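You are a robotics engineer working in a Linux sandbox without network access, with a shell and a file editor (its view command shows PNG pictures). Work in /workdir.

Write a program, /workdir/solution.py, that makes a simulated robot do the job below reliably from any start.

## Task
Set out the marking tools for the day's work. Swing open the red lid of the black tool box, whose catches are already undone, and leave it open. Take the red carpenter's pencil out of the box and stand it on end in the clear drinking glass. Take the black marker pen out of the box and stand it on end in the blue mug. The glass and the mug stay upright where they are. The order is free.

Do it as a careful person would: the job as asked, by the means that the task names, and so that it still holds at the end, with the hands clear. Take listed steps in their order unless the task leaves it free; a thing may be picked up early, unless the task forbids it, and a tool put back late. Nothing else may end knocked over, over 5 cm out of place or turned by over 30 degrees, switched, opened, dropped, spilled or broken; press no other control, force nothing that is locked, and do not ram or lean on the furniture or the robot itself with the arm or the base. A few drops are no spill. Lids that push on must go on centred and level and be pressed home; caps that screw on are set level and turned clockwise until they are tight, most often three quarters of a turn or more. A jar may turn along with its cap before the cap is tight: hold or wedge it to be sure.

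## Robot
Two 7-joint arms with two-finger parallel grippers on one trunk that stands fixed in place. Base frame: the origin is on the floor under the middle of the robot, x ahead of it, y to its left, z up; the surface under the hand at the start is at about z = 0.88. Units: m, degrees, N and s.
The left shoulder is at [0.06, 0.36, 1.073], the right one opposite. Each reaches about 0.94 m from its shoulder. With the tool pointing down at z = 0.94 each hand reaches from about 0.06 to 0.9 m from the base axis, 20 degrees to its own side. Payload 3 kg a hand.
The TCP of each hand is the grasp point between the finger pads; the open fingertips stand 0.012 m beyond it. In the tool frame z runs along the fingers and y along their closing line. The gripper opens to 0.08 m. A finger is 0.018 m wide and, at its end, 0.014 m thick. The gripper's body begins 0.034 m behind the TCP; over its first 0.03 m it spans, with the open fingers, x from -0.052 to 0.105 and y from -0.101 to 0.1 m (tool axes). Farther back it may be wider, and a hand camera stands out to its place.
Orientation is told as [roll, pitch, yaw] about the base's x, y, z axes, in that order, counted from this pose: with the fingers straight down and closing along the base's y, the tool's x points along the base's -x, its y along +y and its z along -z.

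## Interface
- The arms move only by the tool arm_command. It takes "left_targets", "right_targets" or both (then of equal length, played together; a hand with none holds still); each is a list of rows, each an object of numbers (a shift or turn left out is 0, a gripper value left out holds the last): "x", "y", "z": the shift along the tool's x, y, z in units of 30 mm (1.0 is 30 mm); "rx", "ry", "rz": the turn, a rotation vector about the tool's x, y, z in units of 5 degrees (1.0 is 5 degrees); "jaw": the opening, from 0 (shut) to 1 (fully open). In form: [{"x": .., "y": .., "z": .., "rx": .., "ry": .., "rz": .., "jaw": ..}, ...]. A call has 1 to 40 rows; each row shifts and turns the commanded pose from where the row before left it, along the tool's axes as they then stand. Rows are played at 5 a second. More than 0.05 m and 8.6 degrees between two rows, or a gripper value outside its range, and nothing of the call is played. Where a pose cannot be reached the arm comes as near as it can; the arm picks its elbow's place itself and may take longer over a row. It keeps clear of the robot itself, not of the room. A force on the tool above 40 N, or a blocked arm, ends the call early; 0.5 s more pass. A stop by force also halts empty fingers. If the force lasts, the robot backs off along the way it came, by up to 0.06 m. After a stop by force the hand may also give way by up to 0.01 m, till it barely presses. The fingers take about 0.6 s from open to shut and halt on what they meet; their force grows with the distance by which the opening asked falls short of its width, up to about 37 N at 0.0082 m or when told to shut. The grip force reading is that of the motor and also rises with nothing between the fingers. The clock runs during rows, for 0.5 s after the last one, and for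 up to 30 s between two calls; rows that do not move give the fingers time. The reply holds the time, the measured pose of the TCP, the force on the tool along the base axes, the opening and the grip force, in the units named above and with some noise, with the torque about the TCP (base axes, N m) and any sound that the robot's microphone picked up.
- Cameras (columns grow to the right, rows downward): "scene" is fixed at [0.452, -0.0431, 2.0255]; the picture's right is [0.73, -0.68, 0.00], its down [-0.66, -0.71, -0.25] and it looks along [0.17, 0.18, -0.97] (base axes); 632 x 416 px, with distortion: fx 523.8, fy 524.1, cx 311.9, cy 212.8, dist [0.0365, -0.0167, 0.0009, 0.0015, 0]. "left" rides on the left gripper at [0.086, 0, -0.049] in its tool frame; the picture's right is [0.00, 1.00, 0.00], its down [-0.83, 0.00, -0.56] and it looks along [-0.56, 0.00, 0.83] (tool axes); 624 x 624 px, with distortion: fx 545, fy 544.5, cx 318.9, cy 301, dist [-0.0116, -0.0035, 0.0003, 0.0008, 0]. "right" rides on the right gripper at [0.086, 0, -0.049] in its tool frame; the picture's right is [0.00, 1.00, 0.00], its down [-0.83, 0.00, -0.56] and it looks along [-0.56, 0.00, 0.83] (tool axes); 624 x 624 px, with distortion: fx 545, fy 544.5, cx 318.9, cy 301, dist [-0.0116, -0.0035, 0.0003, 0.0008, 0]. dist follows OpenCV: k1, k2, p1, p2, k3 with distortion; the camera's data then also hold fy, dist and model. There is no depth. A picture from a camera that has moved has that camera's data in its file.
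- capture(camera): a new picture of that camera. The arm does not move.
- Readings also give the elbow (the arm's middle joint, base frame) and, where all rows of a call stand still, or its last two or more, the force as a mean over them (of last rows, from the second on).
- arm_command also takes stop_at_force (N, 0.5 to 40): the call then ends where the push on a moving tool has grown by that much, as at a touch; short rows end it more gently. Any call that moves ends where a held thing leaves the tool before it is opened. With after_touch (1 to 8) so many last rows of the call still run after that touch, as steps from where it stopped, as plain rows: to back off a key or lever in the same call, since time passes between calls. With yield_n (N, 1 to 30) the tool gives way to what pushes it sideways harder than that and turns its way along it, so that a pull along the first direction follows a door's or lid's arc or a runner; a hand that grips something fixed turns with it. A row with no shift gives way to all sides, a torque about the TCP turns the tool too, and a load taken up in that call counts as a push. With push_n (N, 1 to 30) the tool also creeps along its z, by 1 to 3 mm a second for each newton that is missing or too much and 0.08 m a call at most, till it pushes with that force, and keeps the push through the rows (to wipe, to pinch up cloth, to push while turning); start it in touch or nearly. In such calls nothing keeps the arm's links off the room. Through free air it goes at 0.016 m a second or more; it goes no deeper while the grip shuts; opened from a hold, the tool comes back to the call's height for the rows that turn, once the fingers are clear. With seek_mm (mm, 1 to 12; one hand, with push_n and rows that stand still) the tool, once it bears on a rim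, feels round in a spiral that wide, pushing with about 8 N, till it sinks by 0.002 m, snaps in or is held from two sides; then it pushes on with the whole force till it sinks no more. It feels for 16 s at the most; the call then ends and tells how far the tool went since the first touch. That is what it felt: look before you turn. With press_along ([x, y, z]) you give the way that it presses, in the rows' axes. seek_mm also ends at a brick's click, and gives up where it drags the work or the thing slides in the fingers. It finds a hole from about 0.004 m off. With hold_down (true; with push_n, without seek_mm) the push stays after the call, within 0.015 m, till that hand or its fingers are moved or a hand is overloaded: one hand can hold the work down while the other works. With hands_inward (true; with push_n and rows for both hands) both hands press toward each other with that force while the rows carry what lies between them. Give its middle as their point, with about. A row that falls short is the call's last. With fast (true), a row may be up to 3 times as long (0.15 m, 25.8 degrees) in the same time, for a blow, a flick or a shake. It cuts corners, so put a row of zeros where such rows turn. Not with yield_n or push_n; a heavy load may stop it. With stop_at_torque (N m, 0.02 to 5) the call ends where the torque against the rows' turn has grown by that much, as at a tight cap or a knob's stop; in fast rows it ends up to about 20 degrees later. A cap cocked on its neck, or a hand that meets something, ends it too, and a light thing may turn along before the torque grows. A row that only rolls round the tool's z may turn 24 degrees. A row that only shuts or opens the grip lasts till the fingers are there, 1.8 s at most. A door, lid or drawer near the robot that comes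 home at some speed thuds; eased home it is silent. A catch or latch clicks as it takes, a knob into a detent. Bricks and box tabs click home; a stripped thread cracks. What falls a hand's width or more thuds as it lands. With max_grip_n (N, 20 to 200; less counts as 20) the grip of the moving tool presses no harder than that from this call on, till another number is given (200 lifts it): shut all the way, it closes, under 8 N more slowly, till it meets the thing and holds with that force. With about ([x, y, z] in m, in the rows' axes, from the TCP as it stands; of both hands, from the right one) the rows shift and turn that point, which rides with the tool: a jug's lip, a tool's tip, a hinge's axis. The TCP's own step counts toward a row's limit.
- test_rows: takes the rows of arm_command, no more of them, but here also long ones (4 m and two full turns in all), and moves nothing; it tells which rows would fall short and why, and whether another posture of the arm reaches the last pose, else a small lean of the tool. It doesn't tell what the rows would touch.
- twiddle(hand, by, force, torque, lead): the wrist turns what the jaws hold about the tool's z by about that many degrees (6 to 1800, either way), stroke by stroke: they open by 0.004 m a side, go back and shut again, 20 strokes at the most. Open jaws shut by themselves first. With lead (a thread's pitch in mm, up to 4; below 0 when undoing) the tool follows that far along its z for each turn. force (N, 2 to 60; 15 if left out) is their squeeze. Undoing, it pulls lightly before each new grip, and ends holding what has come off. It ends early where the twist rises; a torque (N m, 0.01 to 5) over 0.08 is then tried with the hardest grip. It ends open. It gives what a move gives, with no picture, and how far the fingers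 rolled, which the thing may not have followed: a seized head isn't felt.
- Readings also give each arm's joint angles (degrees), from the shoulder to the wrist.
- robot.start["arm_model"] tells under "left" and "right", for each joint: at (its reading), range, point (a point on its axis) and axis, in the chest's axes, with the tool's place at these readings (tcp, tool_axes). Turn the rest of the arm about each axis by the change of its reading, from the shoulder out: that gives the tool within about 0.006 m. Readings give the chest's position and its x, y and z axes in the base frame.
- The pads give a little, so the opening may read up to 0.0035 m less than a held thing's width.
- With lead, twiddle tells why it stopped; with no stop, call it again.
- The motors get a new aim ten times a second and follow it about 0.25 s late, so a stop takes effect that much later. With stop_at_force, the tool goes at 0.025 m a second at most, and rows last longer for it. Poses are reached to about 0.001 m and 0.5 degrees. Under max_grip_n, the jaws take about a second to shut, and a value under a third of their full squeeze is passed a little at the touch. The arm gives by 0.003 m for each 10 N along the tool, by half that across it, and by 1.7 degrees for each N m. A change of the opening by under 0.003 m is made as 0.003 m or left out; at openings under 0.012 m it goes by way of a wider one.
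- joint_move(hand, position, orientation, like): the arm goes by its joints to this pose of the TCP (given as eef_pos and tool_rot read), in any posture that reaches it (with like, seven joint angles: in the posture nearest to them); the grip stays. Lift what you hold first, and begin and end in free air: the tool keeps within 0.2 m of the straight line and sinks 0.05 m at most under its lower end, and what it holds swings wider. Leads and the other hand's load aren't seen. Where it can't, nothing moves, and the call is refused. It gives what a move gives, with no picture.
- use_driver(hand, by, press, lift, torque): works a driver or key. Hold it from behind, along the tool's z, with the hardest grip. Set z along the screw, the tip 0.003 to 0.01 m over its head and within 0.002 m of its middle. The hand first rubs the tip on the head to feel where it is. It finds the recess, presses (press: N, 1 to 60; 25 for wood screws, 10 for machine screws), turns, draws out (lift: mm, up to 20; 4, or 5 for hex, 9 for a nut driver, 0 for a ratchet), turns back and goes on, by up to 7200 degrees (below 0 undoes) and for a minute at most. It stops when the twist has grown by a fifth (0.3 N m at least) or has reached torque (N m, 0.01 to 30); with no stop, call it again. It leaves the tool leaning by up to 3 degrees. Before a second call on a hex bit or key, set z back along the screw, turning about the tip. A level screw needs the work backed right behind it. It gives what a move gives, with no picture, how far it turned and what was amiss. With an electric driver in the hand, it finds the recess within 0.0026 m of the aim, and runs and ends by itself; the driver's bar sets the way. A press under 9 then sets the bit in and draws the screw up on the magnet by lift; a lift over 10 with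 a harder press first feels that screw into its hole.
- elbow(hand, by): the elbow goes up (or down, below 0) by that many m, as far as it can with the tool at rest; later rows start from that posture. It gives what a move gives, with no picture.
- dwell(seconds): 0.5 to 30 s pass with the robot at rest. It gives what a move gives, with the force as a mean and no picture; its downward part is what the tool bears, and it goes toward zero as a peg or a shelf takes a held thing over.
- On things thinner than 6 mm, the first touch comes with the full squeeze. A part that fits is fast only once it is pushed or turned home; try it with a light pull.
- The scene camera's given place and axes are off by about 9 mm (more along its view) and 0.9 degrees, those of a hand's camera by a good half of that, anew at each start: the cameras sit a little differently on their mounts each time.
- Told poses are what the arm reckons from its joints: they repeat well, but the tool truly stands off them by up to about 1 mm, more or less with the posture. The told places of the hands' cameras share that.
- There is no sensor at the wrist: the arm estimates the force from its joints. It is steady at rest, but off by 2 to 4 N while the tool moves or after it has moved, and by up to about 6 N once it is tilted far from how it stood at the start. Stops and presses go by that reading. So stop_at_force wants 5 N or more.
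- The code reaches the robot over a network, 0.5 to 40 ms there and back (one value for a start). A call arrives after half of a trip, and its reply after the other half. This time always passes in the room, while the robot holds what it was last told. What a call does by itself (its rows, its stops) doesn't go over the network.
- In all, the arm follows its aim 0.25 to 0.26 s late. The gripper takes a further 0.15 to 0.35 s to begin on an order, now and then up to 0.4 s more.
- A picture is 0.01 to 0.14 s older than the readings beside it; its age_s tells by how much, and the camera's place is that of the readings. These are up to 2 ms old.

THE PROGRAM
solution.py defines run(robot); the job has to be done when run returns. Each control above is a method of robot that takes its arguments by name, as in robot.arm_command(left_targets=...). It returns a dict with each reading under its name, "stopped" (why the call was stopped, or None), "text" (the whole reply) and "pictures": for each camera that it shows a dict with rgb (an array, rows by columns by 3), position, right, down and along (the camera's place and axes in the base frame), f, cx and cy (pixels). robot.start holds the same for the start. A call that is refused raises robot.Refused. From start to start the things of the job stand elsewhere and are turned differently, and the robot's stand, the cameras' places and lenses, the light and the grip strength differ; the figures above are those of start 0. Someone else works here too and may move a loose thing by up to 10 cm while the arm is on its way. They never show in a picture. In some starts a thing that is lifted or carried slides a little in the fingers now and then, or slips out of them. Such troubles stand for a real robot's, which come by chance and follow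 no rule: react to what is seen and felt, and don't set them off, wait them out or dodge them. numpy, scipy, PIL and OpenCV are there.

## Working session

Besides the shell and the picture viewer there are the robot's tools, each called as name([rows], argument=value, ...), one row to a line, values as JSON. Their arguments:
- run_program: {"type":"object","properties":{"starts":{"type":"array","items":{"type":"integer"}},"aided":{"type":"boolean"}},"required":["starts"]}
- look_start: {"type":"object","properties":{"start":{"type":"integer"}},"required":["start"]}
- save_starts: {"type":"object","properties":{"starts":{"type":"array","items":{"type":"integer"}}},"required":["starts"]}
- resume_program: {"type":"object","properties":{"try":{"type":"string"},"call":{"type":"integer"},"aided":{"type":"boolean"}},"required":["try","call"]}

Start 0 reads:
time_s: 0.0
left_eef_pos: [0.4331, 0.2774, 1.3984]
left_tool_rot: [0.0, 0.1, 0.0]
left_wrist_force: [0.0, 0.0, 0.0]
left_moment: [0.0, 0.0, 0.0]
left_width: 0.08
left_grasp_force: 0.1
left_joint angles: [6.1, -21.5, 4.3, 91.5, 1.7, 110.0, 10.8]
left_elbow: [0.0201, 0.358, 1.397]
right_eef_pos: [0.473, -0.1087, 1.3721]
right_tool_rot: [0.0, 0.0, 0.0]
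right_wrist_force: [0.0, 0.0, 0.0]
right_moment: [0.0, 0.0, 0.0]
right_width: 0.08
right_grasp_force: 0.0
right_joint angles: [25.4, -6.3, 5.3, 80.6, 0.6, 105.6, 30.9]
right_elbow: [0.0991, -0.333, 1.3959]
chest position: [0.0, -0.0001, 1.073]
chest axes: [[1.0, 0.0, 0.0], [0.0, 1.0, 0.0], [0.0, 0.0, 1.0]]
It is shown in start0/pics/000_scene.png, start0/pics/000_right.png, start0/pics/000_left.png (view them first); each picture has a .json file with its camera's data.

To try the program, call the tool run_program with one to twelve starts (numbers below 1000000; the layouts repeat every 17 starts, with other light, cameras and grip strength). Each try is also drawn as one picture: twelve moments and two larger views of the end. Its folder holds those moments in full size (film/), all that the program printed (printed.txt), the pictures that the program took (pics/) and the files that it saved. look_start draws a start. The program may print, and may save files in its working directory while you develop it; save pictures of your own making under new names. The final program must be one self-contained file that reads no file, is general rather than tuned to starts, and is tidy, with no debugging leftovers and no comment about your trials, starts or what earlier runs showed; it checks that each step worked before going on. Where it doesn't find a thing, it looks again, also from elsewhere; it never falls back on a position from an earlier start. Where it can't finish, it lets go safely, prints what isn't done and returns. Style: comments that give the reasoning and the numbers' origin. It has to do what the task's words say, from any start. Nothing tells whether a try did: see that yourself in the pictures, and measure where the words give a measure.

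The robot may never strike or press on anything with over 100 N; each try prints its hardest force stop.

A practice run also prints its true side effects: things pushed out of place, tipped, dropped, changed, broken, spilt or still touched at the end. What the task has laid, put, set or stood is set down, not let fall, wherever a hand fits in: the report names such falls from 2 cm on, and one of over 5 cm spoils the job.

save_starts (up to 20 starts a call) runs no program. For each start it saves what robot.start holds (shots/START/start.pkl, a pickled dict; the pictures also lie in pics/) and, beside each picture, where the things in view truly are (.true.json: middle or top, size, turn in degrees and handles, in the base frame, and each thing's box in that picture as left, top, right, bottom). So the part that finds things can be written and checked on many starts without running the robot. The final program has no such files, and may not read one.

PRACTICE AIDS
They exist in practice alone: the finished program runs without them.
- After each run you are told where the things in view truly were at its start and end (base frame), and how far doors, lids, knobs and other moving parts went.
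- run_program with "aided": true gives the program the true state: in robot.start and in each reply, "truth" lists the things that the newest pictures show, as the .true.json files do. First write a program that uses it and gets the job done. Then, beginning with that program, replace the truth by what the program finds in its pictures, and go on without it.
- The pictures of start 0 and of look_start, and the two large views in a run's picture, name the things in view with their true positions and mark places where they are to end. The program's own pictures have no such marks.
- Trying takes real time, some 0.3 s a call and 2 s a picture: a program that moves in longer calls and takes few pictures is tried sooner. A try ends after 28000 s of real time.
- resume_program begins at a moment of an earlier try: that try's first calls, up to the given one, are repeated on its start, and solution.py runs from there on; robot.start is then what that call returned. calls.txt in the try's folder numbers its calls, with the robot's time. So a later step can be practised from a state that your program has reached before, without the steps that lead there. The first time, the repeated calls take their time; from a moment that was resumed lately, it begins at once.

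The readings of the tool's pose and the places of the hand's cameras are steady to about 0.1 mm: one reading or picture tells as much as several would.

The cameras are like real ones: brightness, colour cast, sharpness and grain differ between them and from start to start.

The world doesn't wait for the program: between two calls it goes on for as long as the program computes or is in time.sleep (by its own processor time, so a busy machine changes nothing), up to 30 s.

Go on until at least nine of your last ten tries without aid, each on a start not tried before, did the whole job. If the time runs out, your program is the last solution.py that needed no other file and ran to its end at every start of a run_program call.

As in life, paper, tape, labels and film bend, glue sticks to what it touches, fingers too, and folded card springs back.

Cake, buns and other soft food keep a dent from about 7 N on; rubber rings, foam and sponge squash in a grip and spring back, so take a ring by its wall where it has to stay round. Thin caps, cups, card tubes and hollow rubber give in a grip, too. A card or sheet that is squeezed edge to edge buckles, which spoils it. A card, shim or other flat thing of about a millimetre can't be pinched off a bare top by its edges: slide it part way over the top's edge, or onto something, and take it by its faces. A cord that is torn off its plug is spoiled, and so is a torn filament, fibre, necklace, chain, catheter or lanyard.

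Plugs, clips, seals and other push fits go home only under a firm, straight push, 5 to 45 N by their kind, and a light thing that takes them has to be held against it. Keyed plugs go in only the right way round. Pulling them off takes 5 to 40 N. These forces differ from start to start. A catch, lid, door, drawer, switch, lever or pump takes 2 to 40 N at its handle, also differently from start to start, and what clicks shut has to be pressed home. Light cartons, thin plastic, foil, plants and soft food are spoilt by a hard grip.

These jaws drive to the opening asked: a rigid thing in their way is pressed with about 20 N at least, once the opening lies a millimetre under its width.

```bash
cd /workdir; ls -laR . | head -50; nproc; python3 -c "import cv2, scipy, numpy; print(cv2.__version__, scipy.__version__, numpy.__version__)"; pip list 2>/dev/null
```

```text
.:
total 16
drwxr-xr-x  4 agent agent 4096 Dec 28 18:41 .
drwxr-xr-x 22 root  root  4096 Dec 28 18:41 ..
drwxr-xr-x  2 agent agent 4096 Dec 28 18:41 pics
drwxr-xr-x  3 agent agent 4096 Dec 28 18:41 start0

./pics:
total 8
drwxr-xr-x 2 agent agent 4096 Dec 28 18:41 .
drwxr-xr-x 4 agent agent 4096 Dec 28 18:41 ..

./start0:
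total 12
drwxr-xr-x 3 agent agent 4096 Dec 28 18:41 .
drwxr-xr-x 4 agent agent 4096 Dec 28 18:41 ..
drwxr-xr-x 2 agent agent 4096 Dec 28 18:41 pics

./start0/pics:
total 1296
drwxr-xr-x 2 agent agent   4096 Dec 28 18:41 .
drwxr-xr-x 3 agent agent   4096 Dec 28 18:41 ..
-rw-r--r-- 1 agent agent    271 Jan  1  1970 000_left.json
-rw-r--r-- 1 agent agent 452452 Jan  1  1970 000_left.png
-rw-r--r-- 1 agent agent    270 Jan  1  1970 000_right.json
-rw-r--r-- 1 agent agent 428834 Jan  1  1970 000_right.png
-rw-r--r-- 1 agent agent    276 Jan  1  1970 000_scene.json
-rw-r--r-- 1 agent agent 421295 Jan  1  1970 000_scene.png
2
4.12.0 1.16.1 2.3.5
```

View /workdir/start0/pics/000_scene.png

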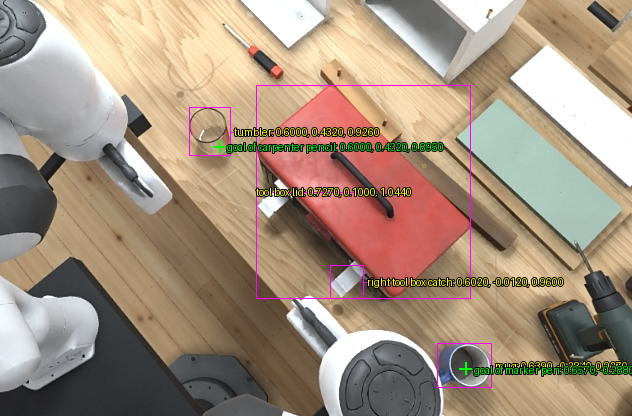

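View /workdir/start0/pics/000_right.png

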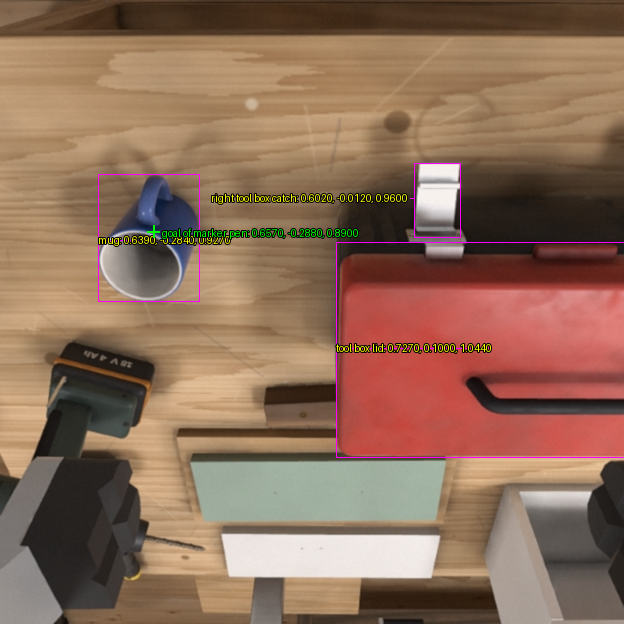

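View /workdir/start0/pics/000_left.png

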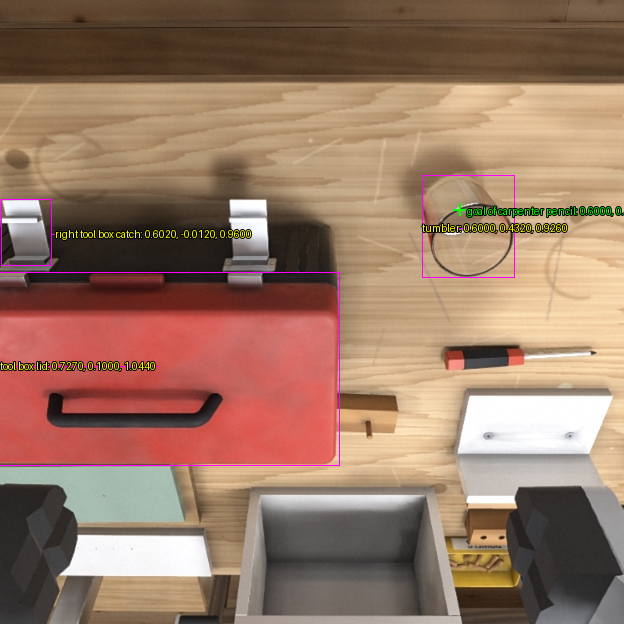

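save_starts(starts=[0,1,2,3,4,5,6,7,8,9,10,11,12,13,14,15,16])

```text
shots/0: start.pkl, pics/000_scene.true.json, pics/000_right.true.json, pics/000_left.true.json
shots/1: start.pkl, pics/000_scene.true.json, pics/000_right.true.json, pics/000_left.true.json
shots/2: start.pkl, pics/000_scene.true.json, pics/000_right.true.json, pics/000_left.true.json
shots/3: start.pkl, pics/000_scene.true.json, pics/000_right.true.json, pics/000_left.true.json
shots/4: start.pkl, pics/000_scene.true.json, pics/000_right.true.json, pics/000_left.true.json
shots/5: start.pkl, pics/000_scene.true.json, pics/000_right.true.json, pics/000_left.true.json
shots/6: start.pkl, pics/000_scene.true.json, pics/000_right.true.json, pics/000_left.true.json
shots/7: start.pkl, pics/000_scene.true.json, pics/000_right.true.json, pics/000_left.true.json
shots/8: start.pkl, pics/000_scene.true.json, pics/000_right.true.json, pics/000_left.true.json
shots/9: start.pkl, pics/000_scene.true.json, pics/000_right.true.json, pics/000_left.true.json
shots/10: start.pkl, pics/000_scene.true.json, pics/000_right.true.json, pics/000_left.true.json
shots/11: start.pkl, pics/000_scene.true.json, pics/000_right.true.json, pics/000_left.true.json
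shots/12: start.pkl, pics/000_scene.true.json, pics/000_right.true.json, pics/000_left.true.json
shots/13: start.pkl, pics/000_scene.true.json, pics/000_right.true.json, pics/000_left.true.json
shots/14: start.pkl, pics/000_scene.true.json, pics/000_right.true.json, pics/000_left.true.json
shots/15: start.pkl, pics/000_scene.true.json, pics/000_right.true.json, pics/000_left.true.json
shots/16: start.pkl, pics/000_scene.true.json, pics/000_right.true.json, pics/000_left.true.json
```

```bash
cd /workdir; cat start0/pics/*.json; ls -R shots | head -40
```

```text
{"position": [0.3481, 0.2767, 1.4469], "right": [-0.0026, 1.0, 0.0], "down": [0.8274, 0.0022, 0.5615], "along": [0.5615, 0.0014, -0.8274], "f": 545.0, "cx": 318.9, "cy": 301.0, "fy": 544.5, "dist": [-0.0116, -0.0035, 0.0003, 0.0008, 0], "model": "radial", "age_s": 0.051}{"position": [0.3873, -0.1078, 1.4213], "right": [-0.0015, 1.0, 0.0], "down": [0.8264, 0.0012, 0.563], "along": [0.563, 0.0008, -0.8264], "f": 545.0, "cx": 318.9, "cy": 301.0, "fy": 544.5, "dist": [-0.0116, -0.0035, 0.0003, 0.0008, 0], "model": "radial", "age_s": 0.047}{"position": [0.452, -0.0431, 2.0255], "right": [0.7338, -0.6794, 0.0], "down": [-0.6581, -0.7108, -0.2484], "along": [0.1687, 0.1822, -0.9687], "f": 523.8, "cx": 311.9, "cy": 212.8, "fy": 524.1, "dist": [0.0365, -0.0167, 0.0009, 0.0015, 0], "model": "radial", "age_s": 0.031}shots:
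0
1
10
11
12
13
14
15
16
2
3
4
5
6
7
8
9

shots/0:
pics
start.pkl

shots/0/pics:
000_left.json
000_left.png
000_left.true.json
000_right.json
000_right.png
000_right.true.json
000_scene.json
000_scene.png
000_scene.true.json

shots/1:
pics
start.pkl

shots/1/pics:
000_left.json
```

```bash
cd /workdir; cat shots/0/pics/000_scene.true.json; echo; cat shots/0/pics/000_left.true.json; echo; python3 -c "
import pickle
s=pickle.load(open('shots/0/start.pkl','rb'))
for k,v in s.items():
    if k=='pictures':
        for c,p in v.items(): print(c,{a:(b if a!='rgb' else b.shape) for a,b in p.items()})
    else: print(k,v)
"
```

```text
{"time_s": 0.0, "things": [{"name": "tool box lid", "centre": [0.727, 0.1, 1.044], "handles": [[0.619, 0.1, 1.01]], "moves": "turns", "axis": [0.0, 1.0, 0.0], "pivot": [0.836, 0.1, 1.004], "now": -0.0, "shut_open": [0.0, 105.0], "box": [256, 85, 470, 298]}, {"name": "tumbler", "centre": [0.6, 0.432, 0.926], "size": [0.08, 0.078, 0.092], "yaw": 143.0, "tilt": 0, "foot_top_z": [0.88, 0.972], "box": [189, 107, 230, 155]}, {"name": "mug", "centre": [0.639, -0.284, 0.927], "size": [0.116, 0.078, 0.095], "yaw": 168.0, "tilt": 0, "foot_top_z": [0.88, 0.975], "handles": [[0.587, -0.274, 0.935]], "box": [437, 343, 491, 387]}, {"name": "right tool box catch", "centre": [0.602, -0.012, 0.96], "handles": [[0.572, -0.012, 0.951]], "moves": "turns", "axis": [0.0, -1.0, 0.0], "pivot": [0.623, -0.012, 0.973], "now": 100.0, "shut_open": [0.0, 100.0], "box": [330, 265, 363, 298]}]}
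{"time_s": 0.0, "things": [{"name": "tool box lid", "centre": [0.727, 0.1, 1.044], "handles": [[0.619, 0.1, 1.01]], "moves": "turns", "axis": [0.0, 1.0, 0.0], "pivot": [0.836, 0.1, 1.004], "now": -0.0, "shut_open": [0.0, 105.0], "box": [-7, 272, 339, 465]}, {"name": "tumbler", "centre": [0.6, 0.432, 0.926], "size": [0.08, 0.078, 0.092], "yaw": 143.0, "tilt": 0, "foot_top_z": [0.88, 0.972], "box": [422, 175, 514, 277]}, {"name": "mug", "centre": [0.639, -0.284, 0.927], "size": [0.116, 0.078, 0.095], "yaw": 168.0, "tilt": 0, "foot_top_z": [0.88, 0.975], "handles": [[0.587, -0.274, 0.935]]}, {"name": "right tool box catch", "centre": [0.602, -0.012, 0.96], "handles": [[0.572, -0.012, 0.951]], "moves": "turns", "axis": [0.0, -1.0, 0.0], "pivot": [0.623, -0.012, 0.973], "now": 100.0, "shut_open": [0.0, 100.0], "box": [1, 199, 51, 265]}]}
stopped None
text time_s: 0.0
left_eef_pos: [0.4331, 0.2774, 1.3984]
left_tool_rot: [0.0, 0.1, 0.0]
left_wrist_force: [0.0, 0.0, 0.0]
left_moment: [0.0, 0.0, 0.0]
left_width: 0.08
left_grasp_force: 0.1
left_joint angles: [6.1, -21.5, 4.3, 91.5, 1.7, 110.0, 10.8]
left_elbow: [0.0201, 0.358, 1.397]
right_eef_pos: [0.473, -0.1087, 1.3721]
right_tool_rot: [0.0, 0.0, 0.0]
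right_wrist_force: [0.0, 0.0, 0.0]
right_moment: [0.0, 0.0, 0.0]
right_width: 0.08
right_grasp_force: 0.0
right_joint angles: [25.4, -6.3, 5.3, 80.6, 0.6, 105.6, 30.9]
right_elbow: [0.0991, -0.333, 1.3959]
chest position: [0.0, -0.0001, 1.073]
chest axes: [[1.0, 0.0, 0.0], [0.0, 1.0, 0.0], [0.0, 0.0, 1.0]]
time_s 0.0
left_eef_pos [0.4331, 0.2774, 1.3984]
left_tool_rot [0.0, 0.1, 0.0]
left_wrist_force [0.0, 0.0, 0.0]
left_moment [0.0, 0.0, 0.0]
left_width 0.08
left_grasp_force 0.1
left_joint angles [6.1, -21.5, 4.3, 91.5, 1.7, 110.0, 10.8]
left_elbow [0.0201, 0.358, 1.397]
right_eef_pos [0.473, -0.1087, 1.3721]
right_tool_rot [0.0, 0.0, 0.0]
right_wrist_force [0.0, 0.0, 0.0]
right_moment [0.0, 0.0, 0.0]
right_width 0.08
right_grasp_force 0.0
right_joint angles [25.4, -6.3, 5.3, 80.6, 0.6, 105.6, 30.9]
right_elbow [0.0991, -0.333, 1.3959]
chest position [0.0, -0.0001, 1.073]
chest axes [[1.0, 0.0, 0.0], [0.0, 1.0, 0.0], [0.0, 0.0, 1.0]]
scene {'position': array([ 0.452 , -0.0431,  2.0255]), 'right': array([ 0.7338, -0.6794,  0.    ]), 'down': array([-0.6581, -0.7108, -0.2484]), 'along': array([ 0.1687,  0.1822, -0.9687]), 'f': 523.8, 'cx': 311.9, 'cy': 212.8, 'fy': 524.1, 'dist': array([ 0.0365, -0.0167,  0.0009,  0.0015,  0.    ]), 'model': 'radial', 'age_s': 0.031, 'rgb': (416, 632, 3)}
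right {'position': array([ 0.3873, -0.1078,  1.4213]), 'right': array([-0.0015,  1.    ,  0.    ]), 'down': array([0.8264, 0.0012, 0.563 ]), 'along': array([ 5.630e-01,  8.000e-04, -8.264e-01]), 'f': 545.0, 'cx': 318.9, 'cy': 301.0, 'fy': 544.5, 'dist': array([-0.0116, -0.0035,  0.0003,  0.0008,  0.    ]), 'model': 'radial', 'age_s': 0.047, 'rgb': (624, 624, 3)}
left {'position': array([0.3481, 0.2767, 1.4469]), 'right': array([-0.0026,  1.    ,  0.    ]), 'down': array([0.8274, 0.0022, 0.5615]), 'along': array([ 0.5615,  0.0014, -0.8274]), 'f': 545.0, 'cx': 318.9, 'cy': 301.0, 'fy': 544.5, 'dist': array([-0.0116, -0.0035,  0.0003,  0.0008,  0.    ]), 'model': 'radial', 'age_s': 0.051, 'rgb': (624, 624, 3)}
arm_model {'left': {'at': [6.14, -21.51, 4.29, 91.53, 1.69, 109.99, 10.75], 'range': [[-164.0, 164.0], [-99.0, 99.0], [-164.0, 164.0], [6.0, 174.0], [-164.0, 164.0], [-33.0, 179.0], [-209.0, 119.0]], 'point': [[0.06, 0.36, 0.0], [0.06, 0.36, 0.0], [-0.0552, 0.3724, 0.294], [0.0202, 0.3581, 0.3242], [0.3469, 0.2939, 0.5325], [0.3469, 0.2939, 0.5325], [0.4333, 0.2775, 0.4254]], 'axis': [[0.0, 0.0, -1.0], [0.1069, 0.9943, 0.0], [0.3646, -0.0392, -0.9304], [0.1758, 0.984, 0.0274], [-0.9238, 0.1746, -0.3407], [0.1858, 0.9826, -0.0003], [0.0013, 0.0, 1.0]], 'slides': [False, False, False, False, False, False, False], 'tcp': [0.4331, 0.2775, 0.3254], 'tool_axes': [[-1.0, -0.0008, 0.0013], [-0.0008, 1.0, 0.0], [-0.0013, 0.0, -1.0]]}, 'right': {'at': [25.37, -6.25, 5.35, 80.57, 0.61, 105.61, 30.88], 'range': [[-164.0, 164.0], [-99.0, 99.0], [-164.0, 164.0], [6.0, 174.0], [-164.0, 164.0], [-33.0, 179.0], [-209.0, 119.0]], 'point': [[0.06, -0.36, 0.0], [0.06, -0.36, 0.0], [0.0289, -0.3747, 0.3141], [0.0994, -0.3328, 0.3231], [0.3973, -0.1539, 0.5061], [0.3973, -0.1539, 0.5061],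 [0.4729, -0.1087, 0.3992]], 'axis': [[0.0, 0.0, 1.0], [-0.4284, 0.9036, 0.0], [-0.0984, -0.0467, 0.9941], [-0.5102, 0.86, -0.0101], [0.8267, 0.4937, 0.2698], [-0.5127, 0.8585, 0.0001], [0.0006, 0.0004, -1.0]], 'slides': [False, False, False, False, False, False, False], 'tcp': [0.473, -0.1087, 0.2992], 'tool_axes': [[-1.0, 0.0006, -0.0006], [0.0006, 1.0, 0.0004], [0.0006, 0.0004, -1.0]]}}
```

```bash
cd /workdir; mkdir -p view; python3 -c "
import cv2,numpy as np
for name,rng in (('a',range(0,9)),('b',range(9,17))):
    ims=[cv2.imread(f'shots/{i}/pics/000_scene.png') for i in rng]
    print([i.shape for i in ims])
    ims=[cv2.resize(i,(632,416)) for i in ims]
    for i,im in zip(rng,ims): cv2.putText(im,str(i),(10,30),0,1,(0,255,0),2)
    while len(ims)<9: ims.append(np.zeros_like(ims[0]))
    cv2.imwrite(f'view/scene_{name}.png',np.vstack([np.hstack(ims[j*3:j*3+3]) for j in range(3)]))
"
```

```text
[(416, 632, 3), (416, 632, 3), (416, 632, 3), (416, 632, 3), (416, 632, 3), (416, 632, 3), (416, 632, 3), (416, 632, 3), (416, 632, 3)]
[(416, 632, 3), (416, 632, 3), (416, 632, 3), (416, 632, 3), (416, 632, 3), (416, 632, 3), (416, 632, 3), (416, 632, 3)]
```

View /workdir/view/scene_a.png

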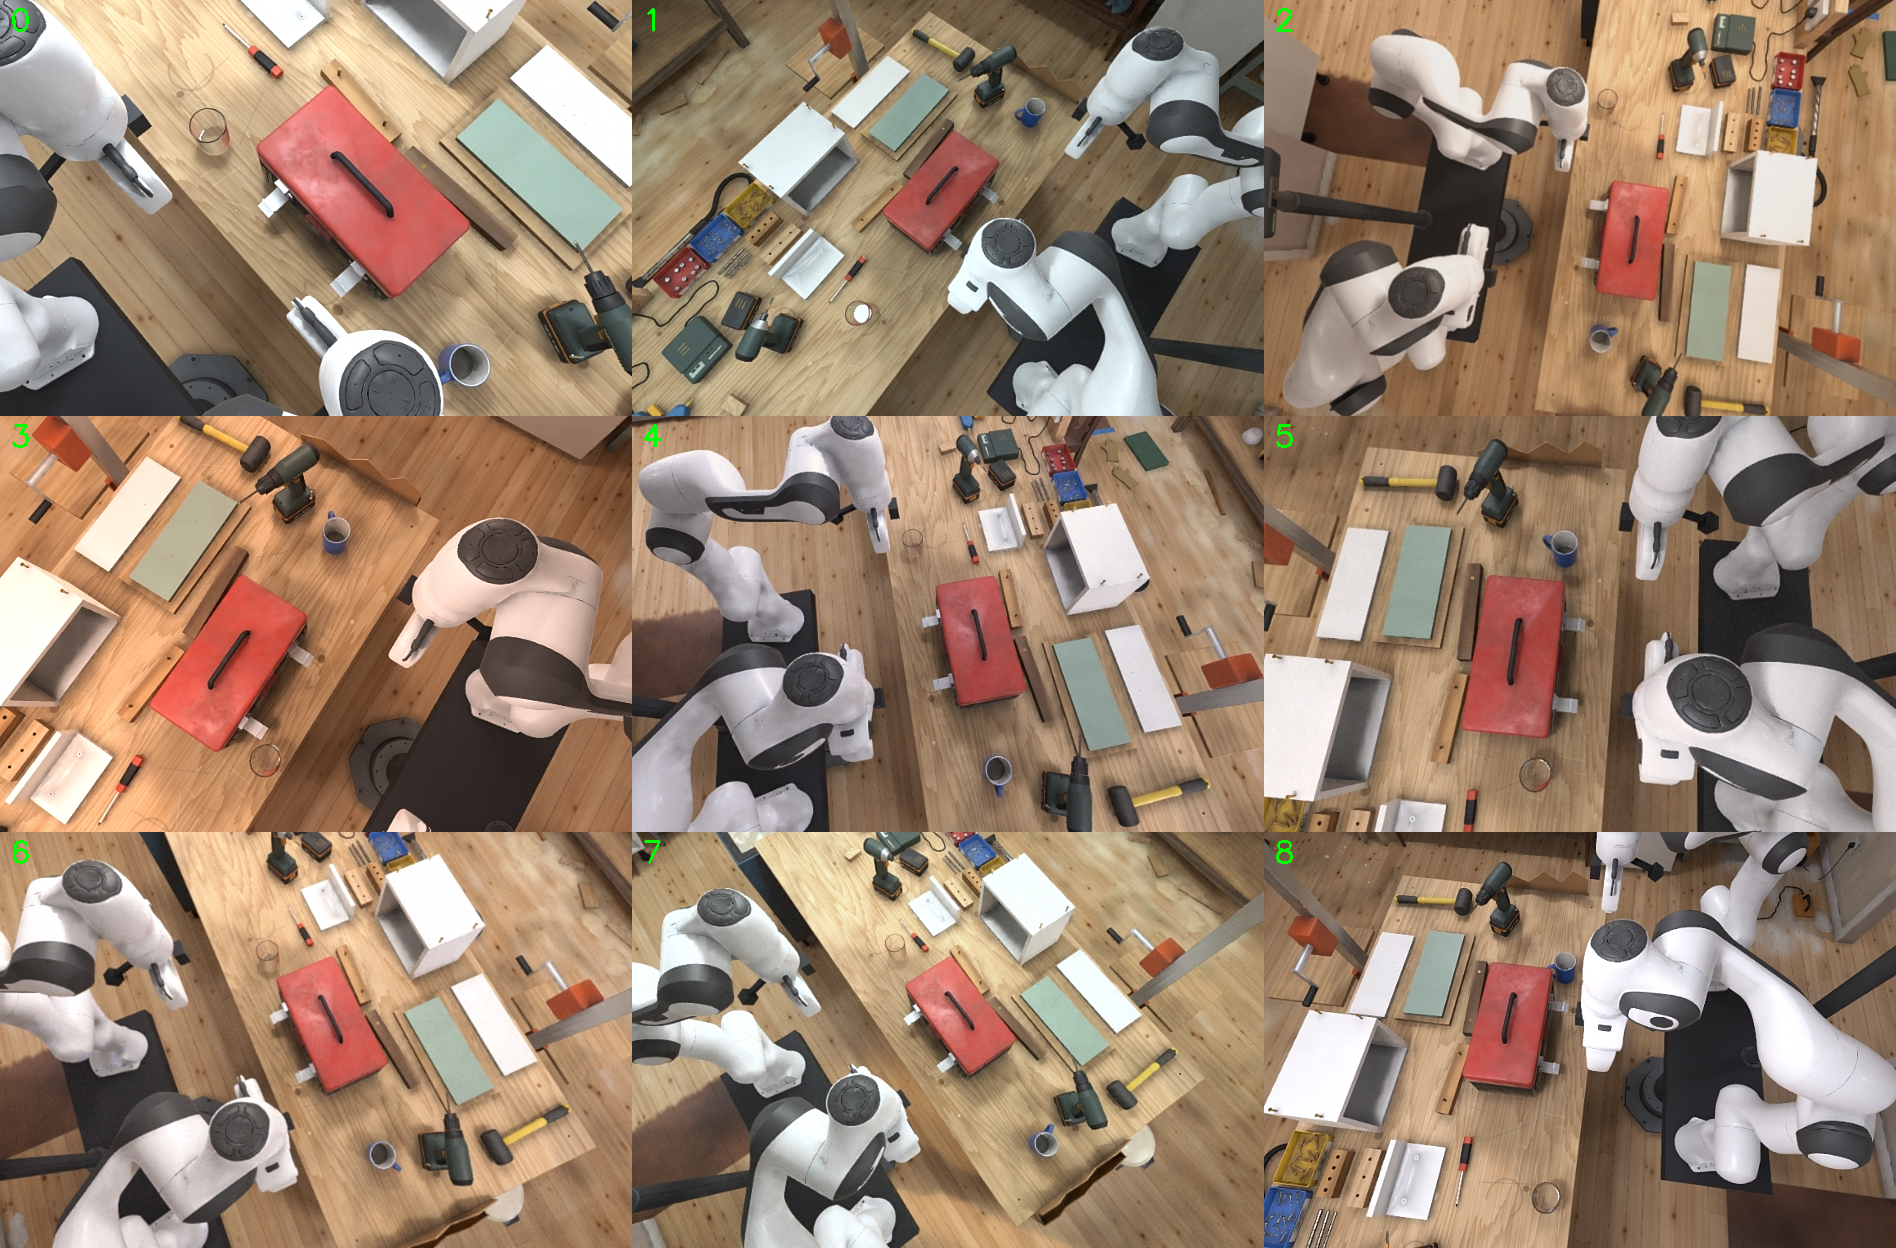

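View /workdir/view/scene_b.png

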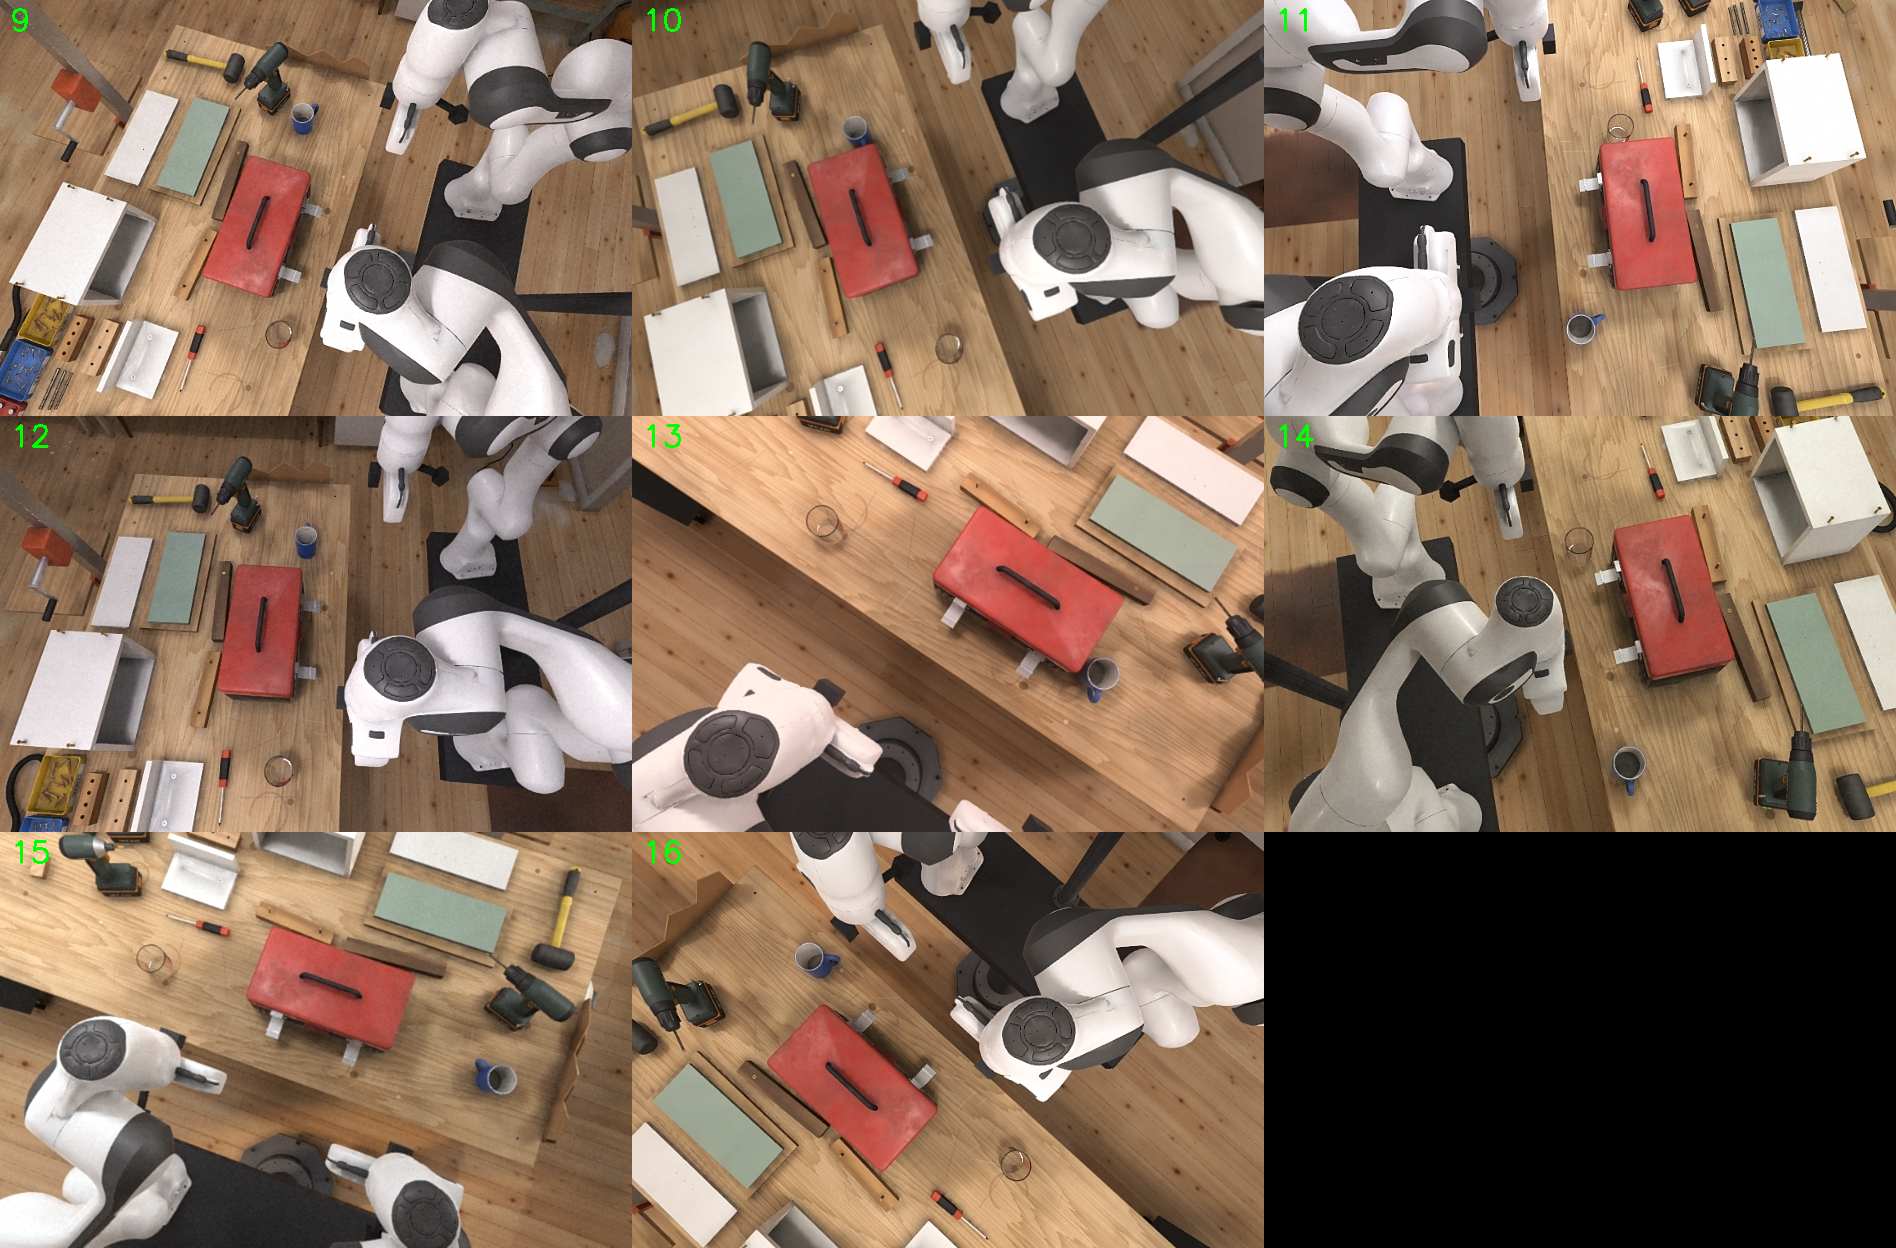

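```bash
cd /workdir; python3 -c "
import json,pickle
for i in range(17):
    T={}
    for c in ('scene','left','right'):
        for t in json.load(open(f'shots/{i}/pics/000_{c}.true.json'))['things']: T[t['name']]=t
    s=pickle.load(open(f'shots/{i}/start.pkl','rb'))
    print(i,'L',s['left_eef_pos'],'R',s['right_eef_pos'],'chest',s['chest position'],'cam',s['scene']['position'])
    for n,t in T.items():
        if 'catch' in n: print('    ',n,t['pivot']);continue
        print('    ',n,{k:v for k,v in t.items() if k not in('name','box','moves','tilt','now')})
"
```

```text
Traceback (most recent call last):
  File "<string>", line 8, in <module>
    print(i,'L',s['left_eef_pos'],'R',s['right_eef_pos'],'chest',s['chest position'],'cam',s['scene']['position'])
                                                                                           ~^^^^^^^^^
KeyError: 'scene'
```

```bash
cd /workdir; python3 -c "
import json,pickle
for i in range(17):
    T={}
    for c in ('scene','left','right'):
        for t in json.load(open(f'shots/{i}/pics/000_{c}.true.json'))['things']: T[t['name']]=t
    s=pickle.load(open(f'shots/{i}/start.pkl','rb'))
    print(i,'L',s['left_eef_pos'],'R',s['right_eef_pos'],'chest',s['chest position'],'cam',s['pictures']['scene']['position'], s['pictures']['left']['f'],s['pictures']['right']['f'],s['pictures']['left']['rgb'].shape)
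    for n,t in T.items():
        if 'catch' in n: print('    ',n,t['pivot']);continue
        print('    ',n,{k:v for k,v in t.items() if k not in('name','box','moves','tilt','now')})
"
```

```text
0 L [0.4331, 0.2774, 1.3984] R [0.473, -0.1087, 1.3721] chest [0.0, -0.0001, 1.073] cam [ 0.452  -0.0431  2.0255] 545.0 545.0 (624, 624, 3)
     tool box lid {'centre': [0.727, 0.1, 1.044], 'handles': [[0.619, 0.1, 1.01]], 'axis': [0.0, 1.0, 0.0], 'pivot': [0.836, 0.1, 1.004], 'shut_open': [0.0, 105.0]}
     tumbler {'centre': [0.6, 0.432, 0.926], 'size': [0.08, 0.078, 0.092], 'yaw': 143.0, 'foot_top_z': [0.88, 0.972]}
     mug {'centre': [0.639, -0.284, 0.927], 'size': [0.116, 0.078, 0.095], 'yaw': 168.0, 'foot_top_z': [0.88, 0.975], 'handles': [[0.587, -0.274, 0.935]]}
     right tool box catch [0.623, -0.012, 0.973]
1 L [0.4561, 0.2527, 1.4082] R [0.4558, -0.1652, 1.3992] chest [-0.0002, -0.0, 1.073] cam [0.4563 0.3685 2.1286] 545.0 545.0 (624, 624, 3)
     tool box lid {'centre': [0.727, 0.05, 1.044], 'handles': [[0.619, 0.05, 1.01]], 'axis': [0.0, 1.0, 0.0], 'pivot': [0.836, 0.05, 1.004], 'shut_open': [0.0, 105.0]}
     tumbler {'centre': [0.691, 0.548, 0.926], 'size': [0.08, 0.078, 0.092], 'yaw': 8.0, 'foot_top_z': [0.88, 0.972]}
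     mug {'centre': [0.684, -0.451, 0.927], 'size': [0.116, 0.078, 0.095], 'yaw': 45.0, 'foot_top_z': [0.88, 0.975], 'handles': [[0.721, -0.413, 0.935]]}
2 L [0.4684, 0.2791, 1.3521] R [0.3237, -0.0889, 1.453] chest [0.0001, -0.0, 1.0732] cam [0.5239 0.0229 2.1862] 545.0 545.0 (624, 624, 3)
     tool box lid {'centre': [0.727, 0.05, 1.044], 'handles': [[0.619, 0.05, 1.01]], 'axis': [0.0, 1.0, 0.0], 'pivot': [0.836, 0.05, 1.004], 'shut_open': [0.0, 105.0]}
     tumbler {'centre': [0.567, 0.582, 0.926], 'size': [0.08, 0.078, 0.092], 'yaw': 64.0, 'foot_top_z': [0.88, 0.972]}
     mug {'centre': [0.692, -0.323, 0.927], 'size': [0.116, 0.078, 0.095], 'yaw': 35.0, 'foot_top_z': [0.88, 0.975], 'handles': [[0.735, -0.292, 0.935]]}
     left tool box catch [0.623, 0.162, 0.973]
3 L [0.3087, 0.1319, 1.452] R [0.4237, -0.2357, 1.417] chest [-0.0001, 0.0, 1.0731] cam [ 0.4929 -0.0077  2.0882] 545.0 545.0 (624, 624, 3)
     tool box lid {'centre': [0.727, 0.0, 1.044], 'handles': [[0.619, 0.0, 1.01]], 'axis': [0.0, 1.0, 0.0], 'pivot': [0.836, 0.0, 1.004], 'shut_open': [0.0, 105.0]}
     tumbler {'centre': [0.525, 0.164, 0.926], 'size': [0.08, 0.078, 0.092], 'yaw': 143.0, 'foot_top_z': [0.88, 0.972]}
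     mug {'centre': [0.717, -0.475, 0.927], 'size': [0.116, 0.078, 0.095], 'yaw': -44.0, 'foot_top_z': [0.88, 0.975], 'handles': [[0.755, -0.513, 0.935]]}
4 L [0.5491, 0.2788, 1.3456] R [0.4608, -0.1538, 1.352] chest [0.0002, 0.0, 1.0731] cam [ 0.5962 -0.2743  2.0674] 545.0 545.0 (624, 624, 3)
     tool box lid {'centre': [0.777, 0.05, 1.044], 'handles': [[0.669, 0.05, 1.01]], 'axis': [0.0, 1.0, 0.0], 'pivot': [0.886, 0.05, 1.004], 'shut_open': [0.0, 105.0]}
     tumbler {'centre': [0.634, 0.505, 0.926], 'size': [0.08, 0.078, 0.092], 'yaw': -56.0, 'foot_top_z': [0.88, 0.972]}
     mug {'centre': [0.755, -0.366, 0.927], 'size': [0.116, 0.078, 0.095], 'yaw': -97.0, 'foot_top_z': [0.88, 0.975], 'handles': [[0.749, -0.419, 0.935]]}
     left tool box catch [0.673, 0.162, 0.973]
     right tool box catch [0.673, -0.062, 0.973]
5 L [0.4472, 0.1882, 1.3564] R [0.4698, -0.1209, 1.3557] chest [-0.0, -0.0, 1.073] cam [0.5576 0.2442 1.9834] 545.0 545.0 (624, 624, 3)
     tool box lid {'centre': [0.727, 0.05, 1.044], 'handles': [[0.619, 0.05, 1.01]], 'axis': [0.0, 1.0, 0.0], 'pivot': [0.836, 0.05, 1.004], 'shut_open': [0.0, 105.0]}
     tumbler {'centre': [0.652, 0.339, 0.926], 'size': [0.08, 0.078, 0.092], 'yaw': -65.0, 'foot_top_z': [0.88, 0.972]}
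     mug {'centre': [0.664, -0.31, 0.927], 'size': [0.116, 0.078, 0.095], 'yaw': -21.0, 'foot_top_z': [0.88, 0.975], 'handles': [[0.714, -0.329, 0.935]]}
     right tool box catch [0.623, -0.062, 0.973]
     left tool box catch [0.623, 0.162, 0.973]
6 L [0.4503, 0.1813, 1.3898] R [0.5127, -0.2075, 1.3697] chest [0.0001, 0.0001, 1.073] cam [ 0.5792 -0.2449  2.0727] 545.0 545.0 (624, 624, 3)
     tool box lid {'centre': [0.777, 0.05, 1.044], 'handles': [[0.669, 0.05, 1.01]], 'axis': [0.0, 1.0, 0.0], 'pivot': [0.886, 0.05, 1.004], 'shut_open': [0.0, 105.0]}
     tumbler {'centre': [0.699, 0.401, 0.926], 'size': [0.08, 0.078, 0.092], 'yaw': -130.0, 'foot_top_z': [0.88, 0.972]}
     mug {'centre': [0.767, -0.4, 0.927], 'size': [0.116, 0.078, 0.095], 'yaw': -62.0, 'foot_top_z': [0.88, 0.975], 'handles': [[0.792, -0.447, 0.935]]}
7 L [0.3632, 0.1917, 1.4538] R [0.3737, -0.17, 1.442] chest [0.0001, 0.0, 1.0729] cam [ 0.4502 -0.2831  2.1636] 545.0 545.0 (624, 624, 3)
     tool box lid {'centre': [0.727, 0.05, 1.044], 'handles': [[0.619, 0.05, 1.01]], 'axis': [0.0, 1.0, 0.0], 'pivot': [0.836, 0.05, 1.004], 'shut_open': [0.0, 105.0]}
     tumbler {'centre': [0.711, 0.462, 0.926], 'size': [0.08, 0.078, 0.092], 'yaw': 135.0, 'foot_top_z': [0.88, 0.972]}
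     mug {'centre': [0.726, -0.474, 0.927], 'size': [0.116, 0.078, 0.095], 'yaw': 28.0, 'foot_top_z': [0.88, 0.975], 'handles': [[0.773, -0.449, 0.935]]}
8 L [0.4581, 0.2502, 1.3735] R [0.4703, -0.1175, 1.3749] chest [-0.0, -0.0001, 1.073] cam [0.4859 0.5441 1.9995] 545.0 545.0 (624, 624, 3)
     tool box lid {'centre': [0.727, 0.1, 1.044], 'handles': [[0.619, 0.1, 1.01]], 'axis': [0.0, 1.0, 0.0], 'pivot': [0.836, 0.1, 1.004], 'shut_open': [0.0, 105.0]}
     tumbler {'centre': [0.545, 0.588, 0.926], 'size': [0.08, 0.078, 0.092], 'yaw': -104.0, 'foot_top_z': [0.88, 0.972]}
     mug {'centre': [0.615, -0.18, 0.927], 'size': [0.116, 0.078, 0.095], 'yaw': 23.0, 'foot_top_z': [0.88, 0.975], 'handles': [[0.664, -0.159, 0.935]]}
     left tool box catch [0.623, 0.212, 0.973]
     right tool box catch [0.623, -0.012, 0.973]
9 L [0.4527, 0.1748, 1.4101] R [0.4467, -0.19, 1.4129] chest [0.0001, 0.0, 1.073] cam [0.5094 0.2132 2.0722] 545.0 545.0 (624, 624, 3)
     tool box lid {'centre': [0.727, 0.05, 1.044], 'handles': [[0.619, 0.05, 1.01]], 'axis': [0.0, 1.0, 0.0], 'pivot': [0.836, 0.05, 1.004], 'shut_open': [0.0, 105.0]}
     tumbler {'centre': [0.571, 0.34, 0.926], 'size': [0.08, 0.078, 0.092], 'yaw': 135.0, 'foot_top_z': [0.88, 0.972]}
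     mug {'centre': [0.727, -0.397, 0.927], 'size': [0.116, 0.078, 0.095], 'yaw': -120.0, 'foot_top_z': [0.88, 0.975], 'handles': [[0.7, -0.443, 0.935]]}
10 L [0.4448, 0.1935, 1.411] R [0.4221, -0.2382, 1.3895] chest [-0.0, -0.0002, 1.073] cam [0.5793 0.187  2.0367] 545.0 545.0 (624, 624, 3)
     tool box lid {'centre': [0.727, -0.05, 1.044], 'handles': [[0.619, -0.05, 1.01]], 'axis': [0.0, 1.0, 0.0], 'pivot': [0.836, -0.05, 1.004], 'shut_open': [0.0, 105.0]}
     tumbler {'centre': [0.619, 0.373, 0.926], 'size': [0.08, 0.078, 0.092], 'yaw': 71.0, 'foot_top_z': [0.88, 0.972]}
     mug {'centre': [0.673, -0.333, 0.927], 'size': [0.116, 0.078, 0.095], 'yaw': 101.0, 'foot_top_z': [0.88, 0.975], 'handles': [[0.662, -0.281, 0.935]]}
11 L [0.4745, 0.3498, 1.3805] R [0.3271, -0.0754, 1.4277] chest [-0.0, -0.0, 1.0731] cam [ 0.5123 -0.0718  2.005 ] 545.0 545.0 (624, 624, 3)
     tool box lid {'centre': [0.727, 0.1, 1.044], 'handles': [[0.619, 0.1, 1.01]], 'axis': [0.0, 1.0, 0.0], 'pivot': [0.836, 0.1, 1.004], 'shut_open': [0.0, 105.0]}
     tumbler {'centre': [0.707, 0.379, 0.926], 'size': [0.08, 0.078, 0.092], 'yaw': -160.0, 'foot_top_z': [0.88, 0.972]}
     mug {'centre': [0.54, -0.186, 0.927], 'size': [0.116, 0.078, 0.095], 'yaw': 20.0, 'foot_top_z': [0.88, 0.975], 'handles': [[0.59, -0.167, 0.935]]}
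12 L [0.5189, 0.3564, 1.3581] R [0.4737, -0.1049, 1.3671] chest [-0.0, 0.0, 1.0727] cam [0.6038 0.4437 1.9927] 545.0 545.0 (624, 624, 3)
     tool box lid {'centre': [0.777, 0.1, 1.044], 'handles': [[0.669, 0.1, 1.01]], 'axis': [0.0, 1.0, 0.0], 'pivot': [0.886, 0.1, 1.004], 'shut_open': [0.0, 105.0]}
     tumbler {'centre': [0.698, 0.493, 0.926], 'size': [0.08, 0.078, 0.092], 'yaw': 114.0, 'foot_top_z': [0.88, 0.972]}
     mug {'centre': [0.681, -0.292, 0.927], 'size': [0.116, 0.078, 0.095], 'yaw': -91.0, 'foot_top_z': [0.88, 0.975], 'handles': [[0.68, -0.345, 0.935]]}
     left tool box catch [0.673, 0.212, 0.973]
13 L [0.375, 0.1666, 1.4374] R [0.3796, -0.1569, 1.4247] chest [0.0, -0.0001, 1.0729] cam [0.5231 0.0676 2.1079] 545.0 545.0 (624, 624, 3)
     tool box lid {'centre': [0.777, 0.0, 1.044], 'handles': [[0.669, 0.0, 1.01]], 'axis': [0.0, 1.0, 0.0], 'pivot': [0.886, 0.0, 1.004], 'shut_open': [0.0, 105.0]}
     tumbler {'centre': [0.655, 0.514, 0.926], 'size': [0.08, 0.078, 0.092], 'yaw': 161.0, 'foot_top_z': [0.88, 0.972]}
     mug {'centre': [0.709, -0.276, 0.927], 'size': [0.116, 0.078, 0.095], 'yaw': -158.0, 'foot_top_z': [0.88, 0.975], 'handles': [[0.659, -0.297, 0.935]]}
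14 L [0.3787, 0.1586, 1.4233] R [0.3816, -0.15, 1.4214] chest [0.0, 0.0001, 1.0729] cam [ 0.403  -0.3831  2.297 ] 545.0 545.0 (624, 624, 3)
     tool box lid {'centre': [0.727, 0.05, 1.044], 'handles': [[0.619, 0.05, 1.01]], 'axis': [0.0, 1.0, 0.0], 'pivot': [0.836, 0.05, 1.004], 'shut_open': [0.0, 105.0]}
     tumbler {'centre': [0.543, 0.276, 0.926], 'size': [0.08, 0.078, 0.092], 'yaw': -100.0, 'foot_top_z': [0.88, 0.972]}
     mug {'centre': [0.532, -0.344, 0.927], 'size': [0.116, 0.078, 0.095], 'yaw': -99.0, 'foot_top_z': [0.88, 0.975], 'handles': [[0.524, -0.397, 0.935]]}
15 L [0.4238, 0.2365, 1.4223] R [0.3787, -0.1589, 1.42] chest [0.0, -0.0001, 1.0729] cam [ 0.4557 -0.0124  2.1876] 545.0 545.0 (624, 624, 3)
     tool box lid {'centre': [0.727, 0.05, 1.044], 'handles': [[0.619, 0.05, 1.01]], 'axis': [0.0, 1.0, 0.0], 'pivot': [0.836, 0.05, 1.004], 'shut_open': [0.0, 105.0]}
     tumbler {'centre': [0.656, 0.554, 0.926], 'size': [0.08, 0.078, 0.092], 'yaw': 101.0, 'foot_top_z': [0.88, 0.972]}
     mug {'centre': [0.672, -0.445, 0.927], 'size': [0.116, 0.078, 0.095], 'yaw': 62.0, 'foot_top_z': [0.88, 0.975], 'handles': [[0.697, -0.398, 0.935]]}
16 L [0.465, 0.1393, 1.3687] R [0.4527, -0.1736, 1.3693] chest [-0.0, -0.0, 1.0728] cam [0.5612 0.1031 2.0529] 545.0 545.0 (624, 624, 3)
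     tool box lid {'centre': [0.727, -0.05, 1.044], 'handles': [[0.619, -0.05, 1.01]], 'axis': [0.0, 1.0, 0.0], 'pivot': [0.836, -0.05, 1.004], 'shut_open': [0.0, 105.0]}
     tumbler {'centre': [0.602, 0.401, 0.926], 'size': [0.08, 0.078, 0.092], 'yaw': 109.0, 'foot_top_z': [0.88, 0.972]}
     mug {'centre': [0.553, -0.378, 0.927], 'size': [0.116, 0.078, 0.095], 'yaw': 136.0, 'foot_top_z': [0.88, 0.975], 'handles': [[0.514, -0.341, 0.935]]}
     right tool box catch [0.623, -0.162, 0.973]
     left tool box catch [0.623, 0.062, 0.973]
```

```bash
cd /workdir; python3 -c "
import cv2,numpy as np
for cam in ('left','right'):
    ims=[cv2.imread(f'shots/{i}/pics/000_{cam}.png') for i in range(17)]
    ims=[cv2.resize(i,(320,320),interpolation=cv2.INTER_AREA) for i in ims]
    for i,im in enumerate(ims): cv2.putText(im,str(i),(10,30),0,1,(0,255,0),2)
    while len(ims)<18: ims.append(np.zeros_like(ims[0]))
    cv2.imwrite(f'view/{cam}.png',np.vstack([np.hstack(ims[j*6:j*6+6]) for j in range(3)]))
"
```

```text
(no output)
```

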